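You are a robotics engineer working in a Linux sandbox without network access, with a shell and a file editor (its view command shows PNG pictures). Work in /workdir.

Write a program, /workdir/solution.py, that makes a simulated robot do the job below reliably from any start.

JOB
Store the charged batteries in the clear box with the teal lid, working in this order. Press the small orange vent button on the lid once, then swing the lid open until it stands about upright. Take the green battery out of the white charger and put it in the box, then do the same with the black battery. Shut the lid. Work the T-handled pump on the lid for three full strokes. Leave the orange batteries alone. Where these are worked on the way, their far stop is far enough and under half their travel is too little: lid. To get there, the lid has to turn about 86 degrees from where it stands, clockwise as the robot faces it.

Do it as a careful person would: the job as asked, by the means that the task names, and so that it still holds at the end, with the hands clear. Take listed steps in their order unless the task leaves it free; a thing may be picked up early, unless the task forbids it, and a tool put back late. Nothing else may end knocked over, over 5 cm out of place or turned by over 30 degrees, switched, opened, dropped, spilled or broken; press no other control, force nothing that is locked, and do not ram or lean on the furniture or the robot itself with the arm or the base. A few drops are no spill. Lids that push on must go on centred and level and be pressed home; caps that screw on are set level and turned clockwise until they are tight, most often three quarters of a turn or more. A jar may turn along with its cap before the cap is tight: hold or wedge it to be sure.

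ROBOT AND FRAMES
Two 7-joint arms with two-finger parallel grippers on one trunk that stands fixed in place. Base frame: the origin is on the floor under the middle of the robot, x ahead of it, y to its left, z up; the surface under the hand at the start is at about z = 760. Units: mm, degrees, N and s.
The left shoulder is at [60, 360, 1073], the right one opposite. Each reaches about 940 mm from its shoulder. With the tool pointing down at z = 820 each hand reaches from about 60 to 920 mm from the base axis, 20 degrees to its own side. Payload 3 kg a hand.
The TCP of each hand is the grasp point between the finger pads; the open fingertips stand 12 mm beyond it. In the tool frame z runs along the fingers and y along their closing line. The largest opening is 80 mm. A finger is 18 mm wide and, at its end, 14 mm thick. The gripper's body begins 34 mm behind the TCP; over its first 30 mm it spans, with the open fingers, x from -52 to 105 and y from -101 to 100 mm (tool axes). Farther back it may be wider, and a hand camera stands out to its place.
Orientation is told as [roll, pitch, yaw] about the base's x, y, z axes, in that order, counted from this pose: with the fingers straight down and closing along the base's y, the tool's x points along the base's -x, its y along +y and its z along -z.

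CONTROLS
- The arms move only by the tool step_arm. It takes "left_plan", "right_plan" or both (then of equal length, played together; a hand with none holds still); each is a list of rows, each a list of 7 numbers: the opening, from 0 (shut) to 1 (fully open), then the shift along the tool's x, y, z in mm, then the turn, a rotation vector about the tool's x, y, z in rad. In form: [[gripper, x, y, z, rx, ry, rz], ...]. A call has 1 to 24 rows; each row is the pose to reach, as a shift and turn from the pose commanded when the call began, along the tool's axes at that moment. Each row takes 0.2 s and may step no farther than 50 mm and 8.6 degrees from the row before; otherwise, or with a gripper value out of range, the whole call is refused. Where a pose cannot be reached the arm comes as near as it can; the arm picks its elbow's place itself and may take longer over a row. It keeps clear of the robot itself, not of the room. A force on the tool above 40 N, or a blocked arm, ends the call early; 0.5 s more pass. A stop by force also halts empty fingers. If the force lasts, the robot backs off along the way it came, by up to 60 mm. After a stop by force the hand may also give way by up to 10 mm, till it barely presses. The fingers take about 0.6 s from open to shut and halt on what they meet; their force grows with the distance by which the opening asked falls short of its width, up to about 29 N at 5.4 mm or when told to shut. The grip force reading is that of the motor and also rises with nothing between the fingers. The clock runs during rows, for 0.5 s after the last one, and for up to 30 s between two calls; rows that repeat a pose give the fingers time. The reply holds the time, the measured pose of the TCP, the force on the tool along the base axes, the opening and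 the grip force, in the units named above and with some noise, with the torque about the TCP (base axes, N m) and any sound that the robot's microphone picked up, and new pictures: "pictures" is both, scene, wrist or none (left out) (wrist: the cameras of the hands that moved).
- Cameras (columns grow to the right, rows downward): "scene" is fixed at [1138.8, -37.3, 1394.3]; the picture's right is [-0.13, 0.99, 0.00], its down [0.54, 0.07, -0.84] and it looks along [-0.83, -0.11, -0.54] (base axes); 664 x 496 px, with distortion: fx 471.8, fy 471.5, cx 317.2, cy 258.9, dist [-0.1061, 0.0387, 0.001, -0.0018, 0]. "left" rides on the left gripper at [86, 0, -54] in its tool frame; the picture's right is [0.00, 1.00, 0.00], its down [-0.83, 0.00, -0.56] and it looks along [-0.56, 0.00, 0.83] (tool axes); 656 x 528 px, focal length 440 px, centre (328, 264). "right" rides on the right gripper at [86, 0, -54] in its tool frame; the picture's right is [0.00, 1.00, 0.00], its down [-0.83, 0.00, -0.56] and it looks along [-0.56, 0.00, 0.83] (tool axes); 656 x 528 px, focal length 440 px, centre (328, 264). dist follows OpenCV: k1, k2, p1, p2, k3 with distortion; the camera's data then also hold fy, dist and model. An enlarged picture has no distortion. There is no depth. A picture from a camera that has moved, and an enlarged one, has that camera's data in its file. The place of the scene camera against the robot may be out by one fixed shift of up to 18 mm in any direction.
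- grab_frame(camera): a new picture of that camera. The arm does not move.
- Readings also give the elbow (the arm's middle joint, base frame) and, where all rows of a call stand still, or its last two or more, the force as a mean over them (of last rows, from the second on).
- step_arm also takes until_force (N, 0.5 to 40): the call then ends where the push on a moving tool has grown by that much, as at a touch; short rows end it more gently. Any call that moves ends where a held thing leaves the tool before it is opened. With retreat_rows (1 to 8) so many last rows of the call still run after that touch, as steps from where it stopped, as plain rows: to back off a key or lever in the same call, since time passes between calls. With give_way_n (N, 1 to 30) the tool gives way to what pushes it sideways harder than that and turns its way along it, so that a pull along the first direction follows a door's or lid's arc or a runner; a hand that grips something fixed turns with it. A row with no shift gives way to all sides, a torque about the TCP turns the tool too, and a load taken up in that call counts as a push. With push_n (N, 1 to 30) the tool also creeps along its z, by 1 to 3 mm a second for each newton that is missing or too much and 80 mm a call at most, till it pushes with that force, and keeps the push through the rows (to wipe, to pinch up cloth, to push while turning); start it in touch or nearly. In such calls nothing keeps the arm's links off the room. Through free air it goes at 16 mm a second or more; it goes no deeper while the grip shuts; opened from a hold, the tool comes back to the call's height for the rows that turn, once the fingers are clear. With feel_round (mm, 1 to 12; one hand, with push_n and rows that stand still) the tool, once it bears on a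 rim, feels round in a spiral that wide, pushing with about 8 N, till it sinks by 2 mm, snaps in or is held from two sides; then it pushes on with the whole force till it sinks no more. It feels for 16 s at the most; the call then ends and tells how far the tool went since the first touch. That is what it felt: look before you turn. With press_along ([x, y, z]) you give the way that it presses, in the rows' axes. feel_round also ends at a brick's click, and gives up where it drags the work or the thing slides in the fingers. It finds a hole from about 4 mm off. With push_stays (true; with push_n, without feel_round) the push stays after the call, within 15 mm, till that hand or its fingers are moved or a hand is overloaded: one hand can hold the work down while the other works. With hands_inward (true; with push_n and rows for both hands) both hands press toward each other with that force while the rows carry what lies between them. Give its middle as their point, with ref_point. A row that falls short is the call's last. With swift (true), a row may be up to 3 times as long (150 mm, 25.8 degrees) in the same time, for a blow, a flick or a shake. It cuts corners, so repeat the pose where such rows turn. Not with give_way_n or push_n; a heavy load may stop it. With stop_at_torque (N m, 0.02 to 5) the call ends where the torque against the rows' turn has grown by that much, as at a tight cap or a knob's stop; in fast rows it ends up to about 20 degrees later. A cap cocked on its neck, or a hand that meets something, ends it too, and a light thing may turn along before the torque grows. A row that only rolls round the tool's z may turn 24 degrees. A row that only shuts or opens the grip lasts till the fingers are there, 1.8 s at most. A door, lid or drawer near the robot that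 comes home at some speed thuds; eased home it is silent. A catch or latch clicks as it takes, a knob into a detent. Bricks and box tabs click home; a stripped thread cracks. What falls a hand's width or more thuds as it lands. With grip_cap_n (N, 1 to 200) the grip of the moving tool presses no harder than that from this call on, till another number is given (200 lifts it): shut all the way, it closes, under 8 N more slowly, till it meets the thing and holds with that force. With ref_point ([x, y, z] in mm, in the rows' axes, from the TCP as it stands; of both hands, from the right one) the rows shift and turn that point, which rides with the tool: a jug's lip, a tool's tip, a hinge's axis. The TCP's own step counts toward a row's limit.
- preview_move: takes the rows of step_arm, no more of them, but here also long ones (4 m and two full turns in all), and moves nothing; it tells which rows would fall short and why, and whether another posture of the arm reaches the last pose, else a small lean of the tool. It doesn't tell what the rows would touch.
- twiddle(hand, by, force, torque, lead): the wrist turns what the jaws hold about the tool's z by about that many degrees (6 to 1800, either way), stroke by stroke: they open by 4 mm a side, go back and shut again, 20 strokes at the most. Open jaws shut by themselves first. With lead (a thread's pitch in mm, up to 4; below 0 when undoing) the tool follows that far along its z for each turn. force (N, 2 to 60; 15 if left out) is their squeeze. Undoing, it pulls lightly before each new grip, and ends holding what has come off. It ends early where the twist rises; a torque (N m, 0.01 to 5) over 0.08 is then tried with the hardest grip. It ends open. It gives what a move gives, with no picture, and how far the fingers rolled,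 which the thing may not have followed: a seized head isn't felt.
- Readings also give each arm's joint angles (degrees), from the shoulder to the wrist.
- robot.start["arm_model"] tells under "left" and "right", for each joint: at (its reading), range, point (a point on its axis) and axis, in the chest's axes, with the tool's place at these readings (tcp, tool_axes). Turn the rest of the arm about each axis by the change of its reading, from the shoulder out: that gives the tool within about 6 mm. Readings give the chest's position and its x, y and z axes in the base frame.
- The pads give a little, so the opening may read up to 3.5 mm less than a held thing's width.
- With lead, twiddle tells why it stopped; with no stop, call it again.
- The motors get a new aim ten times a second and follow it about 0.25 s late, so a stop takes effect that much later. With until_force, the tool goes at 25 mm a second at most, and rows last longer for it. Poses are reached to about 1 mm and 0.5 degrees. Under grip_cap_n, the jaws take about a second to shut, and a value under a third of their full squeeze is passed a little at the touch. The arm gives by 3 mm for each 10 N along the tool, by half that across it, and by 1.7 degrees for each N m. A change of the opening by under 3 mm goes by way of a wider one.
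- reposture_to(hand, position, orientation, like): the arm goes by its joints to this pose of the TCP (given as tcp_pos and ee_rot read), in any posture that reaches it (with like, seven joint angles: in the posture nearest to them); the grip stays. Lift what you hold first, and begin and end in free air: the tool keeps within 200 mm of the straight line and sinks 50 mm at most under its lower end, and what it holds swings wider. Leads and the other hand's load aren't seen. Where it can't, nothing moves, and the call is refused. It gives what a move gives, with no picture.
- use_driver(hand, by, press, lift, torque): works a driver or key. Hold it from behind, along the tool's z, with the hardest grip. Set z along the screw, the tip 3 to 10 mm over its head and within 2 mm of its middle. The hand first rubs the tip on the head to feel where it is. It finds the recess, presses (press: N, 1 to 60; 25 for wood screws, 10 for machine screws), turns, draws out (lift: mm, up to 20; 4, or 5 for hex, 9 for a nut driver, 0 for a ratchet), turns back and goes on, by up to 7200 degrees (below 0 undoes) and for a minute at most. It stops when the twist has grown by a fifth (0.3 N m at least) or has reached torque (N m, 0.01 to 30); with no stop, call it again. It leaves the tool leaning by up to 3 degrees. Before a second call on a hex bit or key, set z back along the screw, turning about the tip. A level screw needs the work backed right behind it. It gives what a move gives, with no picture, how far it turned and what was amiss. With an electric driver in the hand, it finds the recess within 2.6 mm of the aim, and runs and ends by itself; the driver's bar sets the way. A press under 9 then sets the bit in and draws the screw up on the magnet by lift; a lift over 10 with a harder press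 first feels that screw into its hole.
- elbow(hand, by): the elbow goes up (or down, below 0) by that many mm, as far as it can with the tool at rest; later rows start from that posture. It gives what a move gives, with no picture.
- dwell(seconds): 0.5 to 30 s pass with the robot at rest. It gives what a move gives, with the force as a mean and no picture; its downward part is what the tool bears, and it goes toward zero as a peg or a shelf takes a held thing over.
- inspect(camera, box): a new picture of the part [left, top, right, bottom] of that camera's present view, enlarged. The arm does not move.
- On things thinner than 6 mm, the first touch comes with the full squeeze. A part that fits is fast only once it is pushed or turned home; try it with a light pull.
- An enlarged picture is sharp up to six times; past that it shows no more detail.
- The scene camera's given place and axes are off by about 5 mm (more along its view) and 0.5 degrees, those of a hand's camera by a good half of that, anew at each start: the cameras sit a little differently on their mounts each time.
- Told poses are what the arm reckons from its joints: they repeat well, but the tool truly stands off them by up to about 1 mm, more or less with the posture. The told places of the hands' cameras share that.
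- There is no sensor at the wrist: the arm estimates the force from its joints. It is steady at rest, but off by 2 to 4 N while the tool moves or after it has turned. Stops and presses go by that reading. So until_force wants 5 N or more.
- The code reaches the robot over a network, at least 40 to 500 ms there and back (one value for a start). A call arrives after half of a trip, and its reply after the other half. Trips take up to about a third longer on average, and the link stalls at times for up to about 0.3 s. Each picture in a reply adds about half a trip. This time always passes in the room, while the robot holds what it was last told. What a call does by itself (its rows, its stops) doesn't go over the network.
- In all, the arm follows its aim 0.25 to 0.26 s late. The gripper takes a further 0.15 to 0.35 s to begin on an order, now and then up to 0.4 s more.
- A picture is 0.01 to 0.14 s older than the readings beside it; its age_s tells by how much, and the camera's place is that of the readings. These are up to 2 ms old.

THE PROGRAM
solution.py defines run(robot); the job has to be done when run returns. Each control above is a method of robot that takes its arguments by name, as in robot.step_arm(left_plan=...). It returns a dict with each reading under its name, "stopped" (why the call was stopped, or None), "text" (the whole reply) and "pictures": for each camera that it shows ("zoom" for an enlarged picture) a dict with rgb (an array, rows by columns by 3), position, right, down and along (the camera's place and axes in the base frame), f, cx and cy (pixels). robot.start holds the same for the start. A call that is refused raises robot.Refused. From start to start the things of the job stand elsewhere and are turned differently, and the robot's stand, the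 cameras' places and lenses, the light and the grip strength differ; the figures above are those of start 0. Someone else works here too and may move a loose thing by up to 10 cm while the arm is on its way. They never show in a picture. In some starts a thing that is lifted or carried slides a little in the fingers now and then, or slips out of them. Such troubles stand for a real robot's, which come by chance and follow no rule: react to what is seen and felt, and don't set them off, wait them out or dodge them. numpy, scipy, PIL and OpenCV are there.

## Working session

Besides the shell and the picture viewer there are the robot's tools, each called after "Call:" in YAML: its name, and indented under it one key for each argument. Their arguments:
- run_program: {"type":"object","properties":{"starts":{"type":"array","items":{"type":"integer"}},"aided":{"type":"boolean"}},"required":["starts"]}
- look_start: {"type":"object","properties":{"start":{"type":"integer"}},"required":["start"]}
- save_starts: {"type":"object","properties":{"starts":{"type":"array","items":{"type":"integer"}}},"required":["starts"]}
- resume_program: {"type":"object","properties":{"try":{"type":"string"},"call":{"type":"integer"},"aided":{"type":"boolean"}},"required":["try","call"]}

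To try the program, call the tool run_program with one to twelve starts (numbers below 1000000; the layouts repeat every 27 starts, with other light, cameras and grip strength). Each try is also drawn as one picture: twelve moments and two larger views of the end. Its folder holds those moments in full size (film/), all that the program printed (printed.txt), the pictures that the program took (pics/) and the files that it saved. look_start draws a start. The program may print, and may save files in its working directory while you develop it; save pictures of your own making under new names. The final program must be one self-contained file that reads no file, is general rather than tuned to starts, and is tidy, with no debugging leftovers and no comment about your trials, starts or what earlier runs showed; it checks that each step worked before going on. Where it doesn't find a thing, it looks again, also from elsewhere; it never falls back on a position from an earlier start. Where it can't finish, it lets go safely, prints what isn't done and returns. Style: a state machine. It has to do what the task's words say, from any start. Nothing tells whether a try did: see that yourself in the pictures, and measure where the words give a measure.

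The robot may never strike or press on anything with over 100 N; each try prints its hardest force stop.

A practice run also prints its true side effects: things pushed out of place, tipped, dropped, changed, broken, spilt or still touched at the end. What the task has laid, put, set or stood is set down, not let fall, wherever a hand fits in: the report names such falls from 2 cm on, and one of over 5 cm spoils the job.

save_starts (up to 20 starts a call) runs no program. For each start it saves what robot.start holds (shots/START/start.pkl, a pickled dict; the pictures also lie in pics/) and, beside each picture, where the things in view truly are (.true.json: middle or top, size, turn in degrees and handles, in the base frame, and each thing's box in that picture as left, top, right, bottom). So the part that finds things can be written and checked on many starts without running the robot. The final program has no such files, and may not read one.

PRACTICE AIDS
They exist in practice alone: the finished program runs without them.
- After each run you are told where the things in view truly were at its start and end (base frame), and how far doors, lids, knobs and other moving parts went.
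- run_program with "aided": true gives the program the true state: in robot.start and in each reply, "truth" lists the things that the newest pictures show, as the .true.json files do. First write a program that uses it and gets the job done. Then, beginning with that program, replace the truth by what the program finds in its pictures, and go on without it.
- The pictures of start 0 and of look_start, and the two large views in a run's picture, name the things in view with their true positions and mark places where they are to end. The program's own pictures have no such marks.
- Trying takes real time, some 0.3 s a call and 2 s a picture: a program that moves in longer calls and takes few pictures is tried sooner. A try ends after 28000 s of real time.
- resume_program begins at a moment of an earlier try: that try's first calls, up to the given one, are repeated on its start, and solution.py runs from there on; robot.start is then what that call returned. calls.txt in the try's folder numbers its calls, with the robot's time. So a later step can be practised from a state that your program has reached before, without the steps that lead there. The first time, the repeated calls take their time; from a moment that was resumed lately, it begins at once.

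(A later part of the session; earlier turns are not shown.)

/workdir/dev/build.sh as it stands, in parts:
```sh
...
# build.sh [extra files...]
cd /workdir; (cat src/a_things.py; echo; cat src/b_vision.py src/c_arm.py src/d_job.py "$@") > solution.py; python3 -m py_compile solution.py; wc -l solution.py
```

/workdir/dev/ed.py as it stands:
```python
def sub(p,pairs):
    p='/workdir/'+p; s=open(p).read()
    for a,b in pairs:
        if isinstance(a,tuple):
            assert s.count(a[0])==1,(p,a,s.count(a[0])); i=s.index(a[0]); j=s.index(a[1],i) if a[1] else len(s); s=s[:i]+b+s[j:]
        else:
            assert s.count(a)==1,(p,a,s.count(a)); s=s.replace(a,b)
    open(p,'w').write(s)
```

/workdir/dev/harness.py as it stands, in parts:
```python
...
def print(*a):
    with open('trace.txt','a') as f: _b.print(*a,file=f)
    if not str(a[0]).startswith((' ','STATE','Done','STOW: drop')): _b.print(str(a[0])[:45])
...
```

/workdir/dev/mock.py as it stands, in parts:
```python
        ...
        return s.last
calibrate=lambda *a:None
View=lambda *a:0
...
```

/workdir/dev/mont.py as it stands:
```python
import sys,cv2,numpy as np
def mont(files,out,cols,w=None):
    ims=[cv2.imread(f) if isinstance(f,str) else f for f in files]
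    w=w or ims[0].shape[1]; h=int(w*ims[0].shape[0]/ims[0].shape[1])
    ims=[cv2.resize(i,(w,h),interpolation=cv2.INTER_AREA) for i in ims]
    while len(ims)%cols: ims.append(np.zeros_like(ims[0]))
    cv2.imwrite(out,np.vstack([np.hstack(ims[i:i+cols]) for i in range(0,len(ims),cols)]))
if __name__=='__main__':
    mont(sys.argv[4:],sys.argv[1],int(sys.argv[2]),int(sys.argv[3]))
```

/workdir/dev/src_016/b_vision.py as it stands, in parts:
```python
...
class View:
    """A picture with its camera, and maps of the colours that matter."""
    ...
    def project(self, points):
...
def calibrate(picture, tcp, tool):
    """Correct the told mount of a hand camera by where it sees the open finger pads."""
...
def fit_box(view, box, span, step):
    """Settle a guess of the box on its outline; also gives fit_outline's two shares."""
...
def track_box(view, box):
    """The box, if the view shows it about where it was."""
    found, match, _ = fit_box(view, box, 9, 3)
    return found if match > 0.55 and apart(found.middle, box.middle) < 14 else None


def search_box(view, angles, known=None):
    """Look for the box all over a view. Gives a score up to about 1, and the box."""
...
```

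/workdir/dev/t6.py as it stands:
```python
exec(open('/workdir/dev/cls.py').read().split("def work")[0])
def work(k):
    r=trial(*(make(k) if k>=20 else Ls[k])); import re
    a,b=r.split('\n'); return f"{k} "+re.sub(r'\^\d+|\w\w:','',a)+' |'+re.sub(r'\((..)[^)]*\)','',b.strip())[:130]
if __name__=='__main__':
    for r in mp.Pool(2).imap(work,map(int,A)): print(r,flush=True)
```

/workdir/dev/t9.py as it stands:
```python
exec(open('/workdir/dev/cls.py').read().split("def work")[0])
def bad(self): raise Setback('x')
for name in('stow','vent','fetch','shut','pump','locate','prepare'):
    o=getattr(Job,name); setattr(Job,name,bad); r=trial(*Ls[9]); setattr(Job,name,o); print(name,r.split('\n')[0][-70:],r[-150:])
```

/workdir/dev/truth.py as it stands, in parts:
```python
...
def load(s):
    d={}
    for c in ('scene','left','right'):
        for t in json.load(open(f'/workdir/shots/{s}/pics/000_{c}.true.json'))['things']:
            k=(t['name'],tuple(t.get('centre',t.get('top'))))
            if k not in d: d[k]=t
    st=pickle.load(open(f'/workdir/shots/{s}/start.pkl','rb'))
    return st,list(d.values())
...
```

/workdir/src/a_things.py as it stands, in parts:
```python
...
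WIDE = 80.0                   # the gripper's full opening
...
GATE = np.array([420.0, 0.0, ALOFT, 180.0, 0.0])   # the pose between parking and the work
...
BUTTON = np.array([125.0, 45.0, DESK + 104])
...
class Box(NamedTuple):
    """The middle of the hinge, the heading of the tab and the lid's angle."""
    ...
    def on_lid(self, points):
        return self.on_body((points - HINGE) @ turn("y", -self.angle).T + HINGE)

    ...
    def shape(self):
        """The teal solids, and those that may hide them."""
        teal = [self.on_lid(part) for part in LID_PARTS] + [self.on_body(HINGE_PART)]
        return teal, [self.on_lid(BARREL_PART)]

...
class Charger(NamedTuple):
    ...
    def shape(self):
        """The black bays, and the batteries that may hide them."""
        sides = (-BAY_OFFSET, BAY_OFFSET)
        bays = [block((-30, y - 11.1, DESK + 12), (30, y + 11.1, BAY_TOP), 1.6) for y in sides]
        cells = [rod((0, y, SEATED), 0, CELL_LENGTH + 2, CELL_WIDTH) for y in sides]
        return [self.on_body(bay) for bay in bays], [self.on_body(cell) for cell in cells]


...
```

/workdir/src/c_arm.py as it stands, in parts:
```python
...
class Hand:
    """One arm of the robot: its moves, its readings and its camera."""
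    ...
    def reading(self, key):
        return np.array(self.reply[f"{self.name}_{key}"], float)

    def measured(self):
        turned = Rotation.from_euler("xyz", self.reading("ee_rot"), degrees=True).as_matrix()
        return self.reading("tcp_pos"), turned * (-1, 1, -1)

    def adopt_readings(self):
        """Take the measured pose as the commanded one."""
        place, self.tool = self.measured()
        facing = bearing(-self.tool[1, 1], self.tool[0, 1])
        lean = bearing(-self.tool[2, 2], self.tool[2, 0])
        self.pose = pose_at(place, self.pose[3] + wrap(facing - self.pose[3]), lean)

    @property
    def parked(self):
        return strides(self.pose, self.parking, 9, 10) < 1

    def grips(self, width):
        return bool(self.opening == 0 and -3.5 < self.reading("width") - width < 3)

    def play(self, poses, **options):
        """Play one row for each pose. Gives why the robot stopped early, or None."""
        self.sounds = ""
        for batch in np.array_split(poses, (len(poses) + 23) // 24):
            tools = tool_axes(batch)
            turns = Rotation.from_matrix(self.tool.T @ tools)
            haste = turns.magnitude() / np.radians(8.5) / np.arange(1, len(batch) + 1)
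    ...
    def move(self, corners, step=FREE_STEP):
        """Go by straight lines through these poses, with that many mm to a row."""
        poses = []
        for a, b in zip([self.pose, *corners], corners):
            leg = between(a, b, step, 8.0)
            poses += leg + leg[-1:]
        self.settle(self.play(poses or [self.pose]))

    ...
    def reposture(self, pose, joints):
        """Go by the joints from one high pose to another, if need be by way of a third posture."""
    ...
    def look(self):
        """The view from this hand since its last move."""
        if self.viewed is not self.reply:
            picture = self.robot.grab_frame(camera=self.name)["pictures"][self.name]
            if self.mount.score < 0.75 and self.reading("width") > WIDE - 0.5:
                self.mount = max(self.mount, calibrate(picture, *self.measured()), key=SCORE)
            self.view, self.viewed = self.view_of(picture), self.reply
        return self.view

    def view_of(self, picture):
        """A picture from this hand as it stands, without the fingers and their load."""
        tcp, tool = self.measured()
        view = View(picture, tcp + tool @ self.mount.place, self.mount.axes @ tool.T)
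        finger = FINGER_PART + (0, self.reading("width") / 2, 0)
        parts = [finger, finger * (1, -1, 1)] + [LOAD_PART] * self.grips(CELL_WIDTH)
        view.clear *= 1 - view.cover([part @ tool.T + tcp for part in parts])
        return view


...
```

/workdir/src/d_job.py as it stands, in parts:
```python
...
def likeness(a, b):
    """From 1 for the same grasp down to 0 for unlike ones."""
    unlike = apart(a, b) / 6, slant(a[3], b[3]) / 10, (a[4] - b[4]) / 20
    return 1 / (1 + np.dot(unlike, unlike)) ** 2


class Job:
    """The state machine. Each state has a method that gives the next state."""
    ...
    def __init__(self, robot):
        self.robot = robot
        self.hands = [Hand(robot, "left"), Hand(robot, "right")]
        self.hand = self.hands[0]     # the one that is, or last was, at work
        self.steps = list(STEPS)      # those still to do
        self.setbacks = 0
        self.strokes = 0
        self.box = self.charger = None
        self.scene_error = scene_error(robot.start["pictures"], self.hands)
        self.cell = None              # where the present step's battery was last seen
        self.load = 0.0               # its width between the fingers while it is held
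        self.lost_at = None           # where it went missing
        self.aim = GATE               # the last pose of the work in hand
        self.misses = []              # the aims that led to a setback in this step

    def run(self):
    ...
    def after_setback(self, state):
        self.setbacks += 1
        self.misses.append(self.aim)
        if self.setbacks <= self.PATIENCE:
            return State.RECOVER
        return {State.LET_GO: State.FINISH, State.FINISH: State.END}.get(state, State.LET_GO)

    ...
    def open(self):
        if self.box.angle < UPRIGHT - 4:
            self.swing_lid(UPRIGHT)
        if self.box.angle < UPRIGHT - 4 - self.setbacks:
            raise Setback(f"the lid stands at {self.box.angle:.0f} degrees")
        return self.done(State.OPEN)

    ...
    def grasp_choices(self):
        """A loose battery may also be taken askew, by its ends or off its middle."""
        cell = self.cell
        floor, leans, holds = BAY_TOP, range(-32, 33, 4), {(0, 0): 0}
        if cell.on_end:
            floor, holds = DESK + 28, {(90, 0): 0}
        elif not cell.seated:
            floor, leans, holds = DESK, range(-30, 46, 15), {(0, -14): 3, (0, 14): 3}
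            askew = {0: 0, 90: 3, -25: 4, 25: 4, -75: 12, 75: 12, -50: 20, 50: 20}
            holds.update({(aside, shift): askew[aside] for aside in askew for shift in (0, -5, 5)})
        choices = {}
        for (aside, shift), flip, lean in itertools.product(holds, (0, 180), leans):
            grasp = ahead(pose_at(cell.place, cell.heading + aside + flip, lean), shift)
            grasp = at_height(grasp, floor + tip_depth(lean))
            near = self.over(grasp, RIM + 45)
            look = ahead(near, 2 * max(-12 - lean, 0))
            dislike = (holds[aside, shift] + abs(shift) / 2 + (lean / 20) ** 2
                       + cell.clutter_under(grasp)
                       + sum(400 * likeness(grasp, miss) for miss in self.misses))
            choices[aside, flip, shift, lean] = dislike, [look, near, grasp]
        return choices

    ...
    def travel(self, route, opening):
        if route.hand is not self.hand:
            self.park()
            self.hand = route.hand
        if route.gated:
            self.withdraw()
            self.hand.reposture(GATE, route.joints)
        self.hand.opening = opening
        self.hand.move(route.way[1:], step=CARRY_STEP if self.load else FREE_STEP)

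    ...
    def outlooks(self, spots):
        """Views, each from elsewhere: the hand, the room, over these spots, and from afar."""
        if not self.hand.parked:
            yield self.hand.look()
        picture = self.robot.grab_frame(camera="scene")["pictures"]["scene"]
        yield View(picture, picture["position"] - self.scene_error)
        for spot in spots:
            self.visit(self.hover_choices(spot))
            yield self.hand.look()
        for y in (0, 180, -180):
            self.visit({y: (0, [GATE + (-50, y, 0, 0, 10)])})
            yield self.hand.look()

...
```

View /tmp/m.jpg

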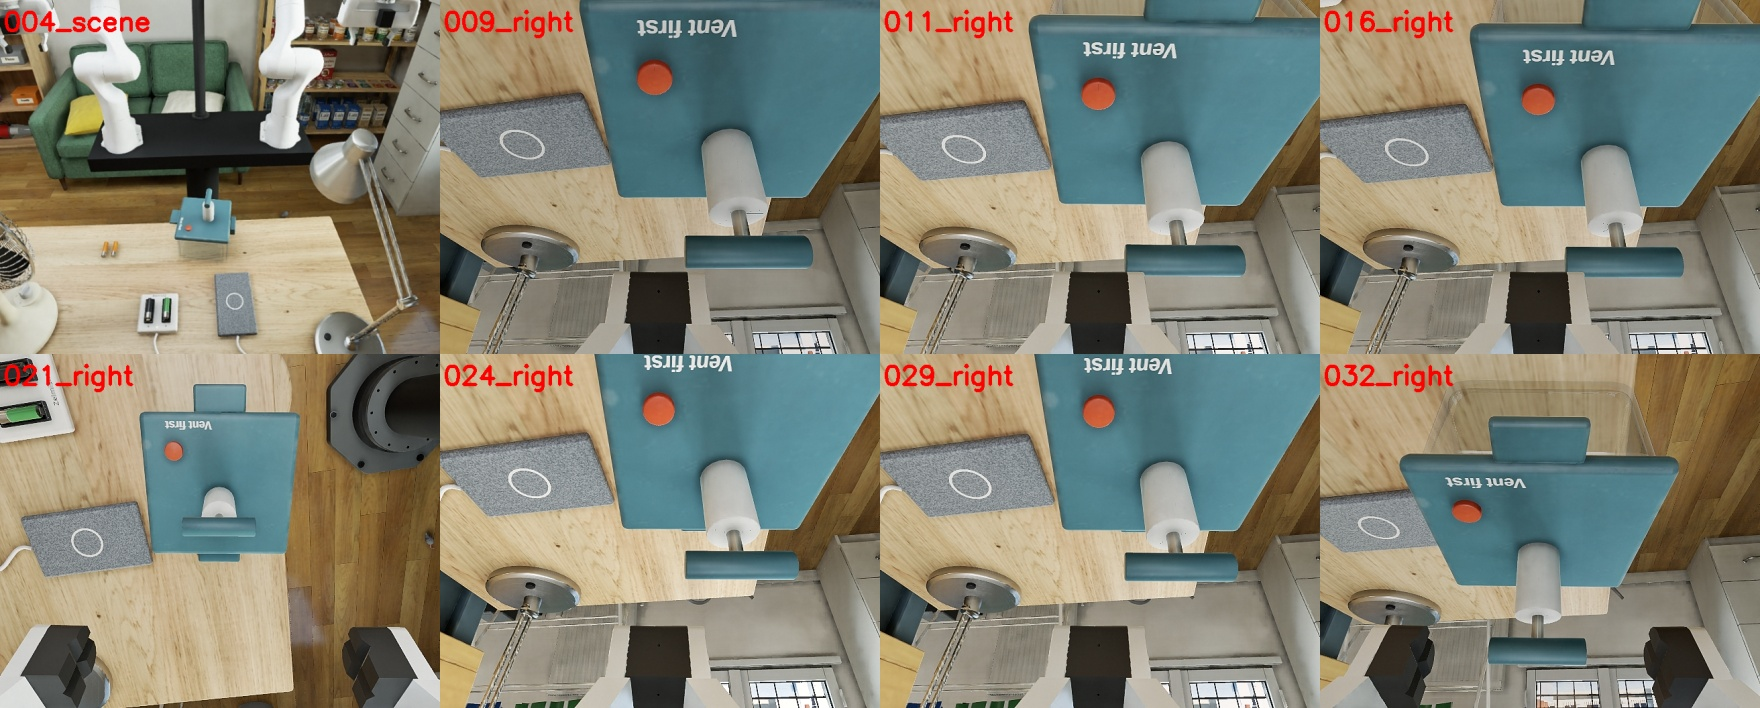

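Call:
save_starts:
  starts: [2005]

```text
shots/2005: start.pkl, pics/000_scene.true.json, pics/000_right.true.json, pics/000_left.true.json
```

```bash
cd /workdir && cat > dev/rp2.py <<'E'
"""Replay pictures of a clean run (no log): needs shots/START/start.pkl"""
import sys,pickle,glob,json; sys.path.insert(0,'/workdir/dev')
exec(''.join(open('/workdir/src/'+f).read() for f in('a_things.py','b_vision.py','c_arm.py','d_job.py')))
from mont import mont
np.set_printoptions(suppress=True,precision=1,linewidth=200)
class Fake: pass
def pics(d,s):
    f=Fake(); f.start=st=pickle.load(open(f'/workdir/shots/{s}/start.pkl','rb')); H={h:Hand(f,h) for h in('left','right')}
    for p in sorted(glob.glob(d+'/pics/*.png')):
        n,c=p.split('/')[-1][:-4].split('_')
        if c=='scene' or n=='000': continue
        pic=json.load(open(p[:-3]+'json')); pic['rgb']=cv2.imread(p)[:,:,::-1].copy()
        h=H[c]; h.reply=st; tcp0,tool0=h.measured(); p0=st['pictures'][c]
        A0=np.array([p0[k] for k in('right','down','along')])@tool0; m0=(p0['position']-tcp0)@tool0
        A=np.array([pic[k] for k in('right','down','along')]); tool=A.T@A0; tcp=pic['position']-tool@m0
        def mk(w,h=h,tool=tool,tcp=tcp,pic=pic,c=c):
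            h.reply={c+'_tcp_pos':tcp,c+'_ee_rot':Rotation.from_matrix(tool*(-1,1,-1)).as_euler('xyz',degrees=True),c+'_width':w}
            v=h.view_of(pic); v.rgb=pic['rgb']; return v
        yield int(n),c,tcp,mk,h
def draw(view,solids,im=None,col=(0,0,255)):
    if im is None: im=view.rgb[:,:,::-1].copy()
    for x in solids: cv2.polylines(im,[cv2.convexHull(np.round(view.project(x)*8).astype(np.int32))],True,col,1,cv2.LINE_AA,3)
    return im
E
cat > /tmp/a.py <<'E'
exec(open('/workdir/dev/rp2.py').read())
import truth
st,T=truth.load(2005); l=[t for t in T if t['name']=='lid'][0]; u=np.subtract(l['handles'][0],l['pivot']); B=Box(*l['pivot'][:2],np.degrees(np.arctan2(u[1],u[0])),0)
print('true',np.array(B),B.on_lid(BUTTON))
f=Fake(); f.start=st; job=Job(f)
pic=json.load(open('/workdir/runs/020_start2005/pics/004_scene.json')); pic['rgb']=cv2.imread('/workdir/runs/020_start2005/pics/004_scene.png')[:,:,::-1].copy()
sc,box=search_box(View(pic,pic['position']-job.scene_error),(0,)); print(sc,np.array(box),job.scene_error)
ims=[]
for n,c,tcp,mk,h in pics('/workdir/runs/020_start2005',2005):
    if n>32: break
    v=mk({21:80,32:68}.get(n,0)); r=fit_box(v,box,9,3); t=track_box(v,box); s=None
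    if t is None: s,t=search_box(v,[box.angle],box)
    box=t; print(n,tcp,'fit',np.array(r[0]),round(r[1],2),round(r[2],2),'->',s,np.array(box),box.on_lid(BUTTON),'mount',round(h.mount.score,2),h.mount.place, 'from truth',np.array(fit_box(v,B,9,3)[0]))
    if n<20: ims.append(draw(v,B.shape()[0],draw(v,box.shape()[0]),(0,255,0)))
mont(ims,'/tmp/m.jpg',3,600)
E
python3 /tmp/a.py
```

```text
true [628.   81.  -98.5   0. ] [654.  -49.3 864. ]
0.9083333333333333 [627.4  85.5 261.1   0. ] [ -5.7 -14.9   0. ]
9 [651.3 -44.4 975.1] fit [628.2  82.3 261.5   0. ] 0.54 0.67 -> 0.36450079239302696 [628.2  82.3 261.5   0. ] [654.2 -48.  864. ] mount 0.0 [ 87.3  -0.2 -53.9] from truth [628.2  82.2 -98.5   0. ]
11 [651.7 -54.6 975. ] fit [628.3  82.  261.3   0. ] 0.54 0.72 -> 0.5809523809523809 [620.4  79.5 264.    0. ] [652.  -49.5 864. ] mount 0.0 [ 87.3  -0.2 -53.9] from truth [620.4  79.5 -96.    0. ]
16 [651.2 -58.3 975.4] fit [620.5  80.  263.9   0. ] 0.59 0.71 -> None [620.5  80.  263.9   0. ] [652.  -49.1 864. ] mount 0.0 [ 87.3  -0.2 -53.9] from truth [628.4  82.3 -98.8   0. ]
21 [ 612.7  -10.7 1100.1] fit [625.7  77.3 261.7   3.3] 0.74 1.0 -> None [625.7  77.3 261.7   3.3] [652.2 -52.1 871.2] mount 0.0 [ 87.3  -0.2 -53.9] from truth [625.9  77.3 -98.4   3.3]
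24 [ 653.   -47.1 1000.2] fit [624.7  70.8 261.7   4. ] 0.77 0.55 -> None [624.7  70.8 261.7   4. ] [651.4 -58.4 872.6] mount 0.0 [ 87.3  -0.2 -53.9] from truth [620.5  78.3 -96.    0. ]
29 [652.3 -48.6 999.4] fit [624.2  71.4 262.    3.5] 0.79 0.56 -> None [624.2  71.4 262.    3.5] [651.4 -57.9 871.7] mount 0.0 [ 87.3  -0.2 -53.9] from truth [622.4  74.5 -97.    2.7]
32 [600.5 -92.7 965. ] fit [625.7  72.8 261.6   2.7] 0.64 1.0 -> None [625.7  72.8 261.6   2.7] [652.1 -56.9 869.8] mount 0.0 [ 87.3  -0.2 -53.9] from truth [625.7  73.2 -98.4   2.5]
```

View /tmp/m.jpg

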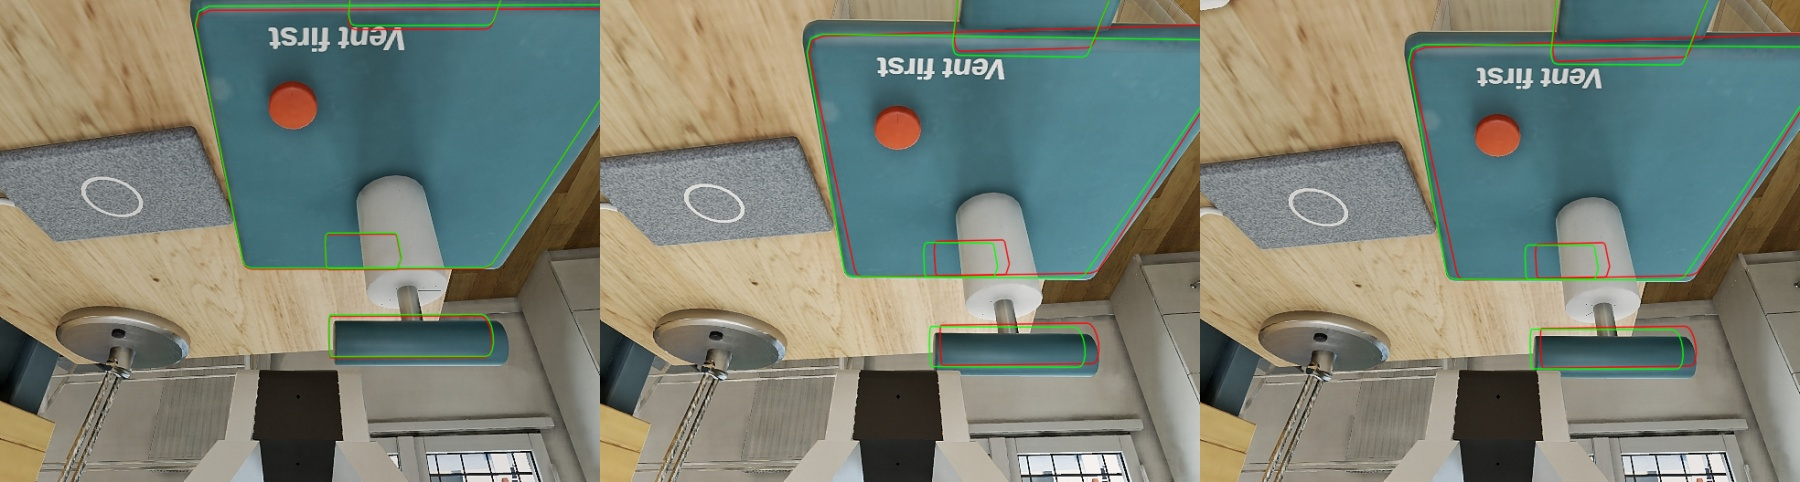

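```bash
cd /workdir && cat > /tmp/b.py <<'E'
exec(open('/workdir/dev/rp2.py').read())
import re
seen={}; ims=[]
for f in sorted(glob.glob('/workdir/shots/*/pics/000_[lr]*t.png')+glob.glob('/workdir/runs/0[12]*/pics/000_[lr]*t.png')):
    s=int(re.search(r'(?:shots/|start)(\d+)',f).group(1)); h=f.split('_')[-1][0]
    if (s,h) in seen or '017_' in f or '018_' in f: continue
    pic=json.load(open(f[:-3]+'json')); pic['rgb']=cv2.imread(f)[:,:,::-1].copy()
    tool=np.diag([-1.,1,-1]); tcp=np.array(pic['position'])-tool@(86,0,-54)
    m=calibrate(pic,tcp,tool); seen[s,h]=m.score
    if m.score<.75:
        im=cv2.resize(cv2.imread(f),(656,528))[300:]; cv2.putText(im,f'{s}{h} {m.score:.2f}',(5,45),0,1.3,(0,0,255),3); ims.append(im)
v=np.array(list(seen.values())); print(len(v),np.histogram(v,[0,.1,.7,.75,.8,.85,.9,1.01])[0])
mont(ims,'/tmp/m.jpg',3,500)
E
python3 /tmp/b.py
```

```text
144 [  1   0   0   3  13  23 104]
```

View /tmp/m.jpg

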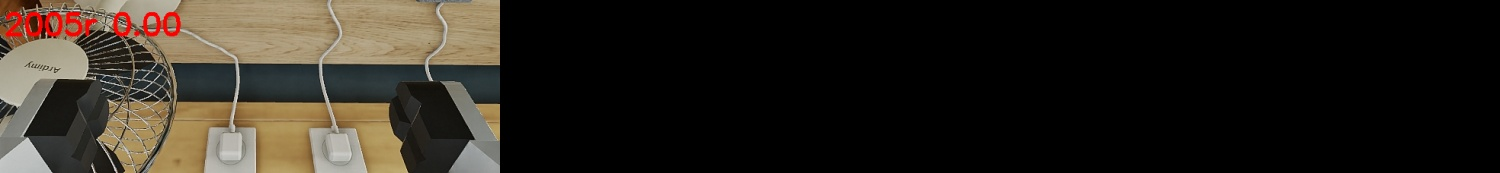

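```bash
cd /workdir && sed -n '24,92p' runs/020_start2008/calls.txt | awk '{printf "%s:%s:%s ",$1,$2,substr($4,1,4)}'; python3 - <<'E'
import sys,cv2,glob,json; sys.path.insert(0,'dev')
from mont import mont
ims=[]
for f in [f for f in sorted(glob.glob('runs/020_start2008/pics/*.png')) if 'scene' not in f][6:21]:
    im=cv2.resize(cv2.imread(f),(656,528)); cv2.putText(im,f.split('/')[-1][:-4],(5,45),0,1.3,(0,0,255),3); ims.append(im)
mont(ims,'/tmp/m.jpg',5,380)
E
```

```text
24:72.1:step 25:76.4:repo 26:79.3:repo 27:84.5:step 28:88.7:step 29:88.8:grab 30:90.0:step 31:91.0:step 32:97.7:step 33:99.2:step 34:101.0:step 35:101.8:step 36:103.2:step 37:104.8:step 38:108.8:step 39:108.9:grab 40:112.2:grab 41:116.2:step 42:120.5:repo 43:123.0:repo 44:128.0:step 45:132.9:step 46:133.0:grab 47:134.7:step 48:136.0:step 49:143.4:step 50:145.0:step 51:146.9:step 52:147.7:step 53:149.1:step 54:150.7:step 55:154.7:step 56:154.8:grab 57:158.0:grab 58:161.8:step 59:165.3:repo 60:168.3:repo 61:172.5:step 62:172.6:grab 63:174.3:step 64:175.6:step 65:183.5:step 66:185.1:step 67:190.3:step 68:194.3:step 69:194.4:grab 70:197.5:grab 71:201.6:step 72:201.8:grab 73:203.7:step 74:205.0:step 75:211.6:step 76:213.0:step 77:214.9:step 78:216.5:step 79:220.7:step 80:220.8:grab 81:222.0:step 82:224.0:step 83:229.3:step 84:230.7:step 85:233.1:step 86:233.2:grab 87:235.4:grab 88:239.7:step 89:239.8:grab 90:241.0:step 91:242.2:step 92:249.0:step 
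```

View /tmp/m.jpg

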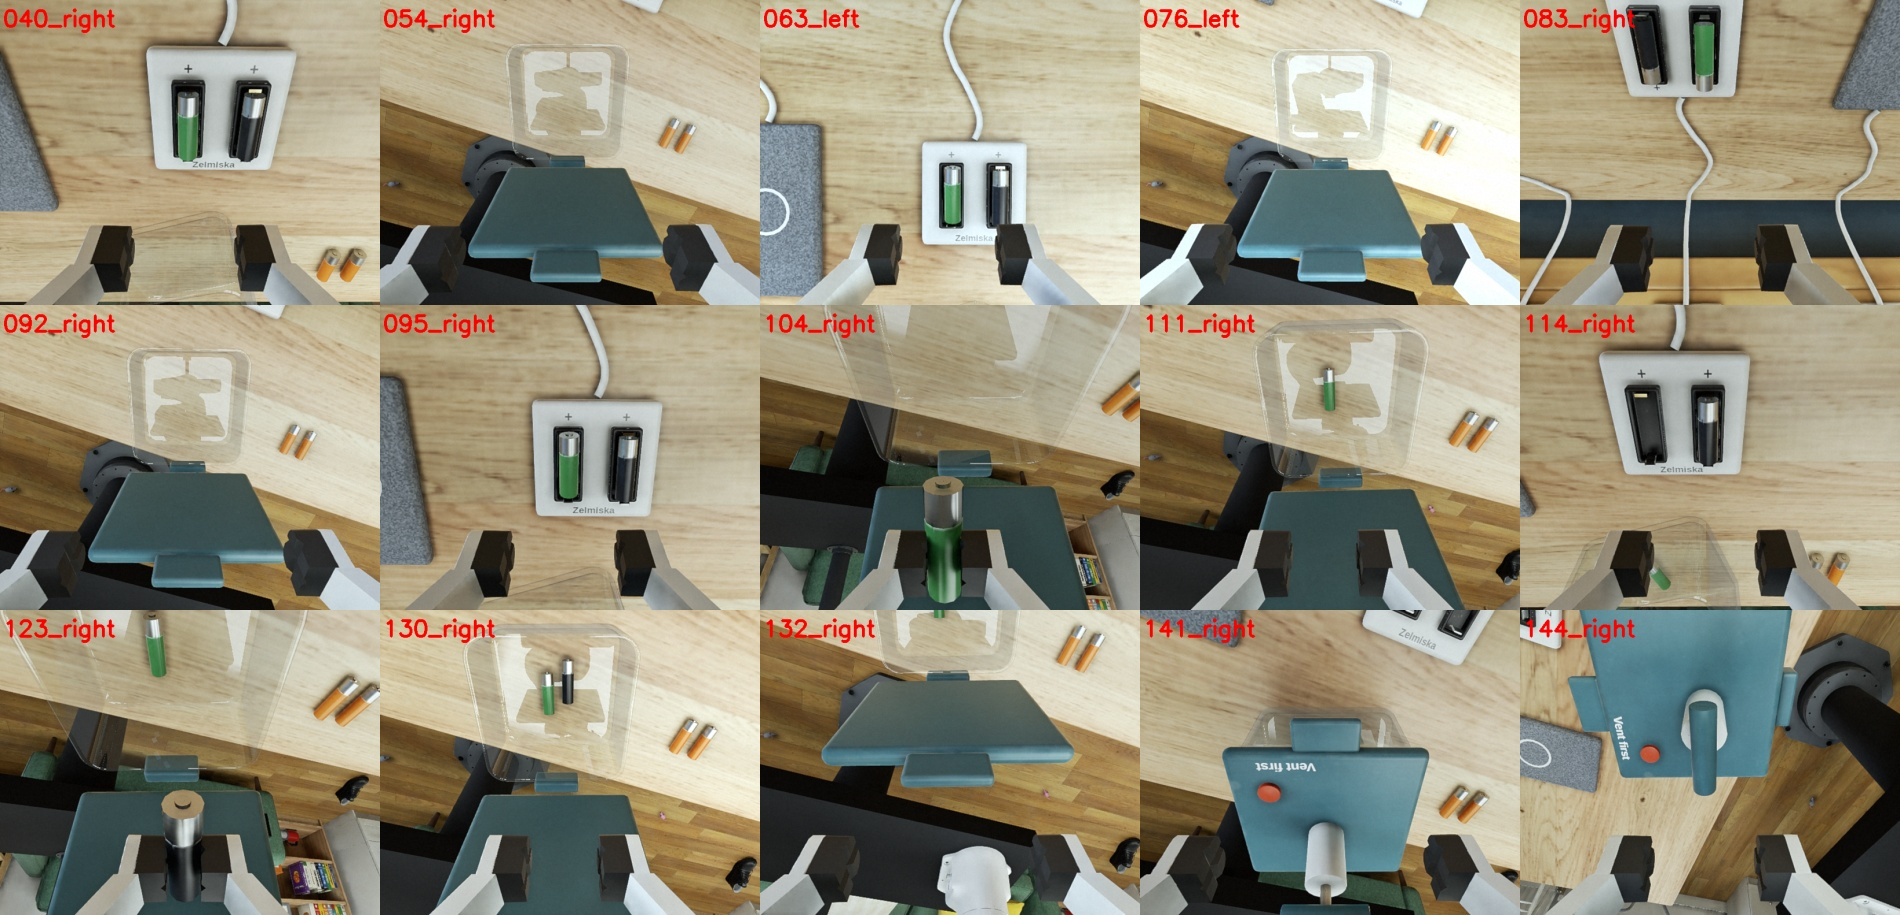

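```bash
cd /workdir && python3 - <<'E'
exec(open('dev/ed.py').read())
sub('src/c_arm.py',[
('''    def grips(self, width):
''','''    @property
    def wants_calibration(self):
        return self.mount.score < 0.8 and self.reading("width") > WIDE - 0.5

    def grips(self, width):
'''),
('''            if self.mount.score < 0.75 and self.reading("width") > WIDE - 0.5:
''','''            if self.wants_calibration:
'''),
('''    def view_of(self, picture):
''','''    def recalibrate(self):
        """If the pads have not yet stood out well, tilt the hand to see them against the desk."""
        upright = self.pose
        for lean in (25, 12):
            if self.wants_calibration:
                self.move([upright + (0, 0, 0, 0, lean)])
                self.look()
                self.move([upright])

    def view_of(self, picture):
'''),
])
sub('src/d_job.py',[
('''            self.hand.reposture(GATE, route.joints)
''','''            self.hand.reposture(GATE, route.joints)
            self.hand.recalibrate()
'''),
])
E
awk 'length>100' src/*.py; bash dev/build.sh dev/harness.py; sed -i 's/^calibrate=lambda \*a:None/calibrate=lambda *a:Mount(1,0,0)/' dev/mock.py
```

```text
1524 solution.py
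```

Call:
run_program:
  starts: [2005,2008]
  aided: true

```text
start 2005: the program ran to its end; ended at 230 s after 85 calls; force stops 0; side effects: none; picture: runs/022_start2005/film.png
truly, at the start (base frame, mm): vent key middle [654.0, -49.0, 862.0], slid to -0.0 (shut 0.0, open 2.0); lid middle [616.0, -4.0, 857.0], turned to -0.0 degrees (shut 0.0, open 90.0); rechargeable battery middle [840.0, -108.0, 786.0], turned -90.0 degrees; rechargeable battery middle [840.0, -152.0, 786.0], turned -90.0 degrees; pump handle middle [617.0, 9.0, 932.0], slid to -0.0 (shut 0.0, open 40.0); desk fan vanes middle [825.0, -491.0, 1025.0], turned to 0.0 degrees (shut 0.0, open 180.0); desk lamp middle [851.0, 320.0, 988.0], turned -80.0 degrees; rechargeable battery middle [640.0, -280.0, 767.0], turned -90.0 degrees; rechargeable battery middle [640.0, -310.0, 767.0], turned -90.0 degrees; vacuum box middle [617.0, 6.0, 804.0], turned -8.0 degrees
truly, at the end (base frame, mm): vent key middle [655.0, -46.0, 862.0], slid to -0.0 (shut 0.0, open 2.0); lid middle [616.0, -1.0, 857.0], turned to -0.0 degrees (shut 0.0, open 90.0); rechargeable battery middle [626.0, -19.0, 771.0], turned -6.0 degrees; rechargeable battery middle [600.0, -16.0, 771.0], turned -7.0 degrees; pump handle middle [618.0, 12.0, 932.0], slid to -0.0 (shut 0.0, open 40.0)
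truly, parts that move: vent key slides from 0 (shut) to 2 (open) mm: -0 at the start, -0 to 1.9 on the way, -0 at the end; lid turns from 0 (shut) to 90 (open) degrees: -0 at the start, -0 to 89.6 on the way, -0 at the end; pump handle slides from 0 (shut) to 40 (open) mm: -0 at the start, -0 to 39.7 on the way, -0 at the end; desk fan vanes turns from 0 (shut) to 180 (open) degrees: 0 at the start, 0 to 0 on the way, 0 at the end; left desk drawer slides from 0 (shut) to 355 (open) mm: 0 at the start, 0 to 0 on the way, 0 at the end; right desk drawer slides from 0 (shut) to 355 (open) mm: 0 at the start, 0 to 0 on the way, 0 at the end; desk lamp switch slides from 0 (shut) to 2 (open) mm: -0 at the start, -0 to -0 on the way, -0 at the end; desk fan speed dial turns from 0 (shut) to 120 (open) degrees: 0 at the start, 0 to 0 on the way, 0 at the end
The job is done.

start 2008: the program ran to its end; ended at 227 s after 87 calls; force stops 0; side effects: none; picture: runs/022_start2008/film.png
truly, at the start (base frame, mm): vent key middle [618.0, -44.0, 862.0], slid to -0.0 (shut 0.0, open 2.0); lid middle [596.0, -99.0, 857.0], turned to -0.0 degrees (shut 0.0, open 90.0); rechargeable battery middle [790.0, -108.0, 786.0], turned -90.0 degrees; rechargeable battery middle [790.0, -152.0, 786.0], turned -90.0 degrees; pump handle middle [584.0, -103.0, 932.0], slid to -0.0 (shut 0.0, open 40.0); desk fan vanes middle [774.0, -491.0, 1025.0], turned to 0.0 degrees (shut 0.0, open 180.0); desk fan middle [815.0, -501.0, 959.0], turned -105.0 degrees; rechargeable battery middle [590.0, -310.0, 767.0], turned -90.0 degrees; desk fan speed dial middle [747.0, -483.0, 807.0], turned to 0.0 degrees (shut 0.0, open 120.0); rechargeable battery middle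 [590.0, -280.0, 767.0], turned -90.0 degrees
truly, at the end (base frame, mm): vent key middle [614.0, -44.0, 862.0], slid to -0.0 (shut 0.0, open 2.0); lid middle [593.0, -99.0, 857.0], turned to -0.0 degrees (shut 0.0, open 90.0); vacuum box top [590.0, -100.0, 764.0], turned 109.0 degrees; pump handle middle [580.0, -103.0, 932.0], slid to -0.0 (shut 0.0, open 40.0); desk fan vanes middle [774.0, -491.0, 1025.0], turned to 0.0 degrees (shut 0.0, open 180.0)
truly, parts that move: vent key slides from 0 (shut) to 2 (open) mm: -0 at the start, -0 to 1.8 on the way, -0 at the end; lid turns from 0 (shut) to 90 (open) degrees: -0 at the start, -0 to 89 on the way, -0 at the end; pump handle slides from 0 (shut) to 40 (open) mm: -0 at the start, -0 to 40 on the way, -0 at the end; desk fan vanes turns from 0 (shut) to 180 (open) degrees: 0 at the start, 0 to 0 on the way, 0 at the end; desk fan speed dial turns from 0 (shut) to 120 (open) degrees: 0 at the start, 0 to 0 on the way, 0 at the end; spring contact slides from 0 (shut) to 2 (open) mm: 1.5 at the start, -0 to 1.6 on the way, -0 at the end; left desk drawer slides from 0 (shut) to 355 (open) mm: 0 at the start, 0 to 0 on the way, 0 at the end
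The job is done.
```

```bash
cd /workdir && sed -n '1,26p' runs/022_start2005/trace.txt | cut -c1-170; echo; sed -n '/STATE fetch/,/STATE stow/p' runs/022_start2008/trace.txt | grep -v "T lid" | cut -c1-190; python3 - <<'E'
import json
for n in('040_right','063_left','083_right','095_right','114_right'):
    j=json.load(open(f'/workdir/runs/020_start2008/pics/{n}.json')); print(n,j['position'],j['along'])
E
```

```text
STATE prepare
  #1 t6.9 l n12 [420.5, 460.8, 1269.9] [-0.1, 0.0, 0.0] F [1.5, -0.8, 0.4] w 79.9 0.1 [-1, -32, -9, 120, -5, 91, -10]
  #2 t9.8 r n10 [419.4, -460.2, 1270.2] [-0.1, -0.2, 0.1] F [0.5, 0.3, -2.5] w 79.9 0.0 [-1, -32, -9, 120, -5, 91, -10]
STATE locate
  #3 grab_frame {'camera': 'scene'}
      T lid [628.0, 81.0] -98.6 -0.0
      T battery [840.0, -108.0, 786.0] -90.0 0
      T battery [840.0, -152.0, 786.0] -90.0 0
    locate 1.5s (array([627.4,  85.5, 261.1,   0. ]), array([ 839.9, -124.6,    0.6]))
STATE vent
    best 1.6s right [600.1 -89.4 965.  261.1 -10. ] top 1270
    best 0.6s right [652.6 -45.  975.  261.1 -18. ] top 1270
  #4 t16.6 repo r [419.5, 0.6, 1269.4] [-0.3, 0.1, 0.0] [-2, -11, 42, 98, 7, 90, 38] [-2, -11, 42, 98, 7, 90, 39]
  #5 t18.5 r n5 [420.1, -0.2, 1270.0] [0.0, 24.8, -0.1] F [-0.4, 1.1, -1.8] w 79.9 0.0 [-1, 7, 43, 81, 12, 111, 45]
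  #6 grab_frame {'camera': 'right'}
      T lid [628.0, 81.0] -98.6 -0.0
  #7 t21.1 r n5 [419.7, -0.3, 1270.8] [-0.1, -0.1, 0.0] F [-0.3, 0.7, -1.2] w 79.9 0.1 [-1, -11, 41, 98, 7, 90, 39]
  #8 t26.3 r n22 [652.7, -45.1, 974.9] [-0.2, -18.0, 81.3] F [1.0, 0.0, -1.8] w 0.0 29.4 [-8, 27, 37, 106, -1, 41, -55]
  #9 grab_frame {'camera': 'right'}
      T lid [628.0, 81.0] -98.6 -0.0
      T charger [840.0, -130.0, 772.0] -90.0 0
      T battery [640.0, -280.0, 767.0] -90.0 0
      T battery [640.0, -310.0, 767.0] -90.0 0
    sight_box 0.0s [627.1  82.9 262.2   0. ]
  #10 t28.2 r n2 [654.5, -46.8, 975.0] [-0.2, -17.9, 82.3] F [1.0, 0.9, -2.2] w 0.0 29.8 [-8, 27, 37, 106, -1, 41, -56]
  #11 t35.3 r n20 until_force=16 [655.1, -47.0, 877.3] [-0.3, -17.9, 82.3] F [0.2, -0.2, 2.4] w 0.0 30.1 [-4, 36, 32, 107, -6, 31, -56] heard: click stopped in row 20 (ri

STATE fetch
    best 1.0s right [ 793.8 -107.   893.   360.5    0. ] top 1270
    best 0.2s left [ 420.    0. 1270.  180.    0.] top 1270
  #23 t71.0 l n15 [513.0, -128.9, 1090.9] [-0.1, 3.0, -45.7] F [-3.7, 2.6, 0.8] w 80.1 0.1 [95, 42, -70, 81, 39, 85, -20]
  #24 t74.5 l n14 [419.4, 0.3, 1269.1] [-0.1, -0.2, -0.2] F [-6.3, 5.8, 3.1] w 80.1 0.1 [133, 37, -115, 97, 33, 99, 18]
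  #25 t79.3 repo l [419.8, 460.1, 1269.8] [-0.1, -0.2, -0.1] [9, -33, -17, 120, -9, 92, -5] [8, -33, -16, 120, -9, 92, -5]
  #26 t82.2 repo r [421.1, -0.7, 1270.6] [0.0, 0.1, -0.1] [28, -8, 14, 98, 2, 89, 43] [26, -8, 16, 98, 2, 89, 43]
  #27 t87.3 r n19 [521.8, -60.9, 1099.6] [0.2, -0.1, 109.7] F [0.1, -2.7, -1.4] w 40.0 0.2 [24, 0, 7, 115, 0, 65, -77]
  #28 t91.7 r n18 [793.6, -107.0, 892.8] [-0.1, -0.1, -179.5] F [-0.1, -4.3, -1.7] w 40.0 0.0 [17, 54, 2, 60, -2, 64, -160]
  #29 grab_frame {'camera': 'right'}
    find_cell 0.0s ((array([ 789.4, -108.4,  786. ]), np.float64(-0.329052886471248), True), array([ 789.3, -130.4,   -0.3]))
  #30 t93.0 r n2 [789.3, -107.8, 892.9] [-0.1, -0.1, 179.6] F [0.0, -4.7, -2.1] w 40.0 0.0 [17, 53, 2, 62, -2, 63, -159]
  #31 t94.2 r n1 [789.3, -107.9, 892.7] [-0.1, -0.1, 179.6] F [0.3, -4.9, -2.3] w 19.9 0.1 [17, 53, 2, 62, -2, 63, -159]
  #32 t100.9 r n20 until_force=6 [789.3, -108.1, 793.4] [0.0, -0.1, 179.6] F [0.4, 1.2, 0.8] w 19.9 0.0 [17, 62, 3, 61, -3, 56, -159] stopped in row 20 (right hand): the force on the tool ch
  #33 t102.3 r n2 grip_cap_n=200 [789.3, -108.1, 793.4] [0.0, -0.1, 179.6] F [0.5, 0.8, 0.4] w 12.6 31.1 [17, 62, 3, 61, -3, 56, -159]
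  #34 t104.2 r n6 [789.2, -107.8, 807.9] [0.0, -0.1, 179.6] F [-0.4, 1.2, -0.4] w 12.6 31.5 [17, 61, 3, 61, -3, 57, -159]
  #35 t105.8 r n5 [789.0, -108.5, 892.9] [0.0, -0.1, 179.6] F [-0.9, 1.2, 0.1] w 12.6 30.8 [16, 53, 4, 62, -3, 63, -159]
STATE stow
STATE fetch
    best 0.9s right [ 793.4 -150.7  893.   360.6    0. ] top 1018
  #45 t129.6 r n13 [793.5, -150.9, 892.6] [0.1, 0.0, -179.2] F [-0.8, 0.5, -0.5] w 40.6 0.0 [12, 51, 5, 67, -4, 62, -162]
  #46 grab_frame {'camera': 'right'}
    find_cell 0.0s ((array([ 788.9, -151.7,  786. ]), np.float64(0.0804953039512786), True), array([ 788.9, -129.7,    0.1]))
  #47 t130.9 r n2 [788.8, -152.0, 893.0] [0.1, 0.0, -179.7] F [-1.1, 0.5, -1.3] w 40.6 0.1 [12, 49, 5, 69, -4, 61, -162]
  #48 t132.1 r n1 [788.7, -151.9, 893.0] [0.1, 0.0, -179.7] F [-1.1, 0.4, -1.6] w 20.4 0.0 [12, 49, 5, 69, -4, 61, -162]
  #49 t138.8 r n20 until_force=6 [788.9, -151.6, 793.2] [0.1, 0.0, -179.7] F [0.3, -0.8, 0.9] w 20.4 0.1 [12, 59, 5, 67, -5, 53, -161] stopped in row 20 (right hand): the force on the tool c
  #50 t140.3 r n2 grip_cap_n=200 [788.9, -151.4, 793.2] [0.1, 0.0, -179.7] F [0.9, 0.0, 0.9] w 12.3 31.4 [12, 59, 5, 67, -5, 53, -161]
  #51 t142.2 r n6 [788.9, -152.0, 808.1] [0.1, 0.0, -179.7] F [-0.2, -0.2, 1.3] w 12.3 30.2 [12, 57, 5, 68, -6, 54, -161]
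  #52 t143.8 r n5 [789.2, -151.6, 892.6] [0.1, 0.1, 179.8] F [-0.1, -0.6, 0.1] w 12.3 31.4 [11, 49, 6, 69, -6, 60, -161]
STATE stow
040_right [878.6, -106.0, 946.9] [-0.5615, -0.0054, -0.8275]
063_left [836.3, -105.8, 1010.1] [-0.0376, 0.0015, -0.9993]
083_right [696.4, -107.8, 977.7] [0.7224, 0.0103, -0.6914]
095_right [858.0, -105.7, 968.9] [-0.3048, -0.0032, -0.9524]
114_right [879.1, -149.7, 946.6] [-0.5633, -0.0042, -0.8262]
```

```bash
cd /workdir && python3 - <<'E'
exec(open('dev/ed.py').read())
sub('src/d_job.py',[
('''        self.misses = []              # the aims that led to a setback in this step
''','''        self.misses = []              # aims that led to a setback in this step, with their blame
'''),
('''        self.misses.append(self.aim)
''','''        hemmed_in = self.cell is not None and not self.cell.seated and not self.load
        self.misses.append((self.aim, 400 if hemmed_in else 2))
'''),
('''sum(400 * likeness(grasp, miss) for miss in self.misses))''','''sum(blame * likeness(grasp, aim) for aim, blame in self.misses))'''),
])
E
awk 'length>100' src/*.py; bash dev/build.sh; OMP_NUM_THREADS=1 timeout 575 python3 dev/t9.py 2>&1 | tail -8 | cut -c1-150; OMP_NUM_THREADS=1 timeout 300 python3 dev/t6.py 0 16 | cut -c1-170; cp solution.py dev/solution_v4.py; python3 -c "
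print([(n,n%27) for n in range(30012,30024)])"
```

```text
1476 solution.py
stow /12^1100 re:r333/12^1100 re:r333/12^1100 re:r333/12^1100 le:r360/0^953  'STOW: x', 'STOW: x', 'Not done: put the green battery in the box; put th
vent t16+0  ss the vent button; open the lid; put the green battery in the box; put the black battery in the box; shut the lid; work the pump for thre
fetch 2^1100 re:r333/12^1100 re:r333/12^1100 re:r333/12^1100 re:r333/12^1100 FETCH: x', 'FETCH: x', 'Not done: put the green battery in the box; put t
shut 2^1100 re:r333/12^1100 re:r333/12^1100 re:r333/12^1100 re:r333/12^1100 ', 'SHUT: x', 'SHUT: x', 'SHUT: x', 'SHUT: x', 'SHUT: x', 'SHUT: x', 'SHUT
pump 2^1100 re:r333/12^1100 re:r333/12^1100 re:r333/12^1100 re:r333/12^1100 : x', 'PUMP: x', 'PUMP: x', 'PUMP: x', 'PUMP: x', 'PUMP: x', 'PUMP: x', 'P
locate t12+0  ss the vent button; open the lid; put the green battery in the box; put the black battery in the box; shut the lid; work the pump for th
prepare t8+0  ss the vent button; open the lid; put the green battery in the box; put the black battery in the box; shut the lid; work the pump for th
0 t221+12 G-33l104/-18 l104/0 G15l0/4 l104/0 G-33r360/-20 G-33r104/0 r104/0 r194/0 |lamp66 fan85 wall150 lee13 lid9 rim32
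16 t206+8 G-33l185/-18 l185/-20 G42r360/24 r185/-10 r180/-16 r185/-10 r185/-0 r275/0 |lamp127 fan92 wall220 lee16 lid10 rim49
[(30012, 15), (30013, 16), (30014, 17), (30015, 18), (30016, 19), (30017, 20), (30018, 21), (30019, 22), (30020, 23), (30021, 24), (30022, 25), (30023, 26)]
```

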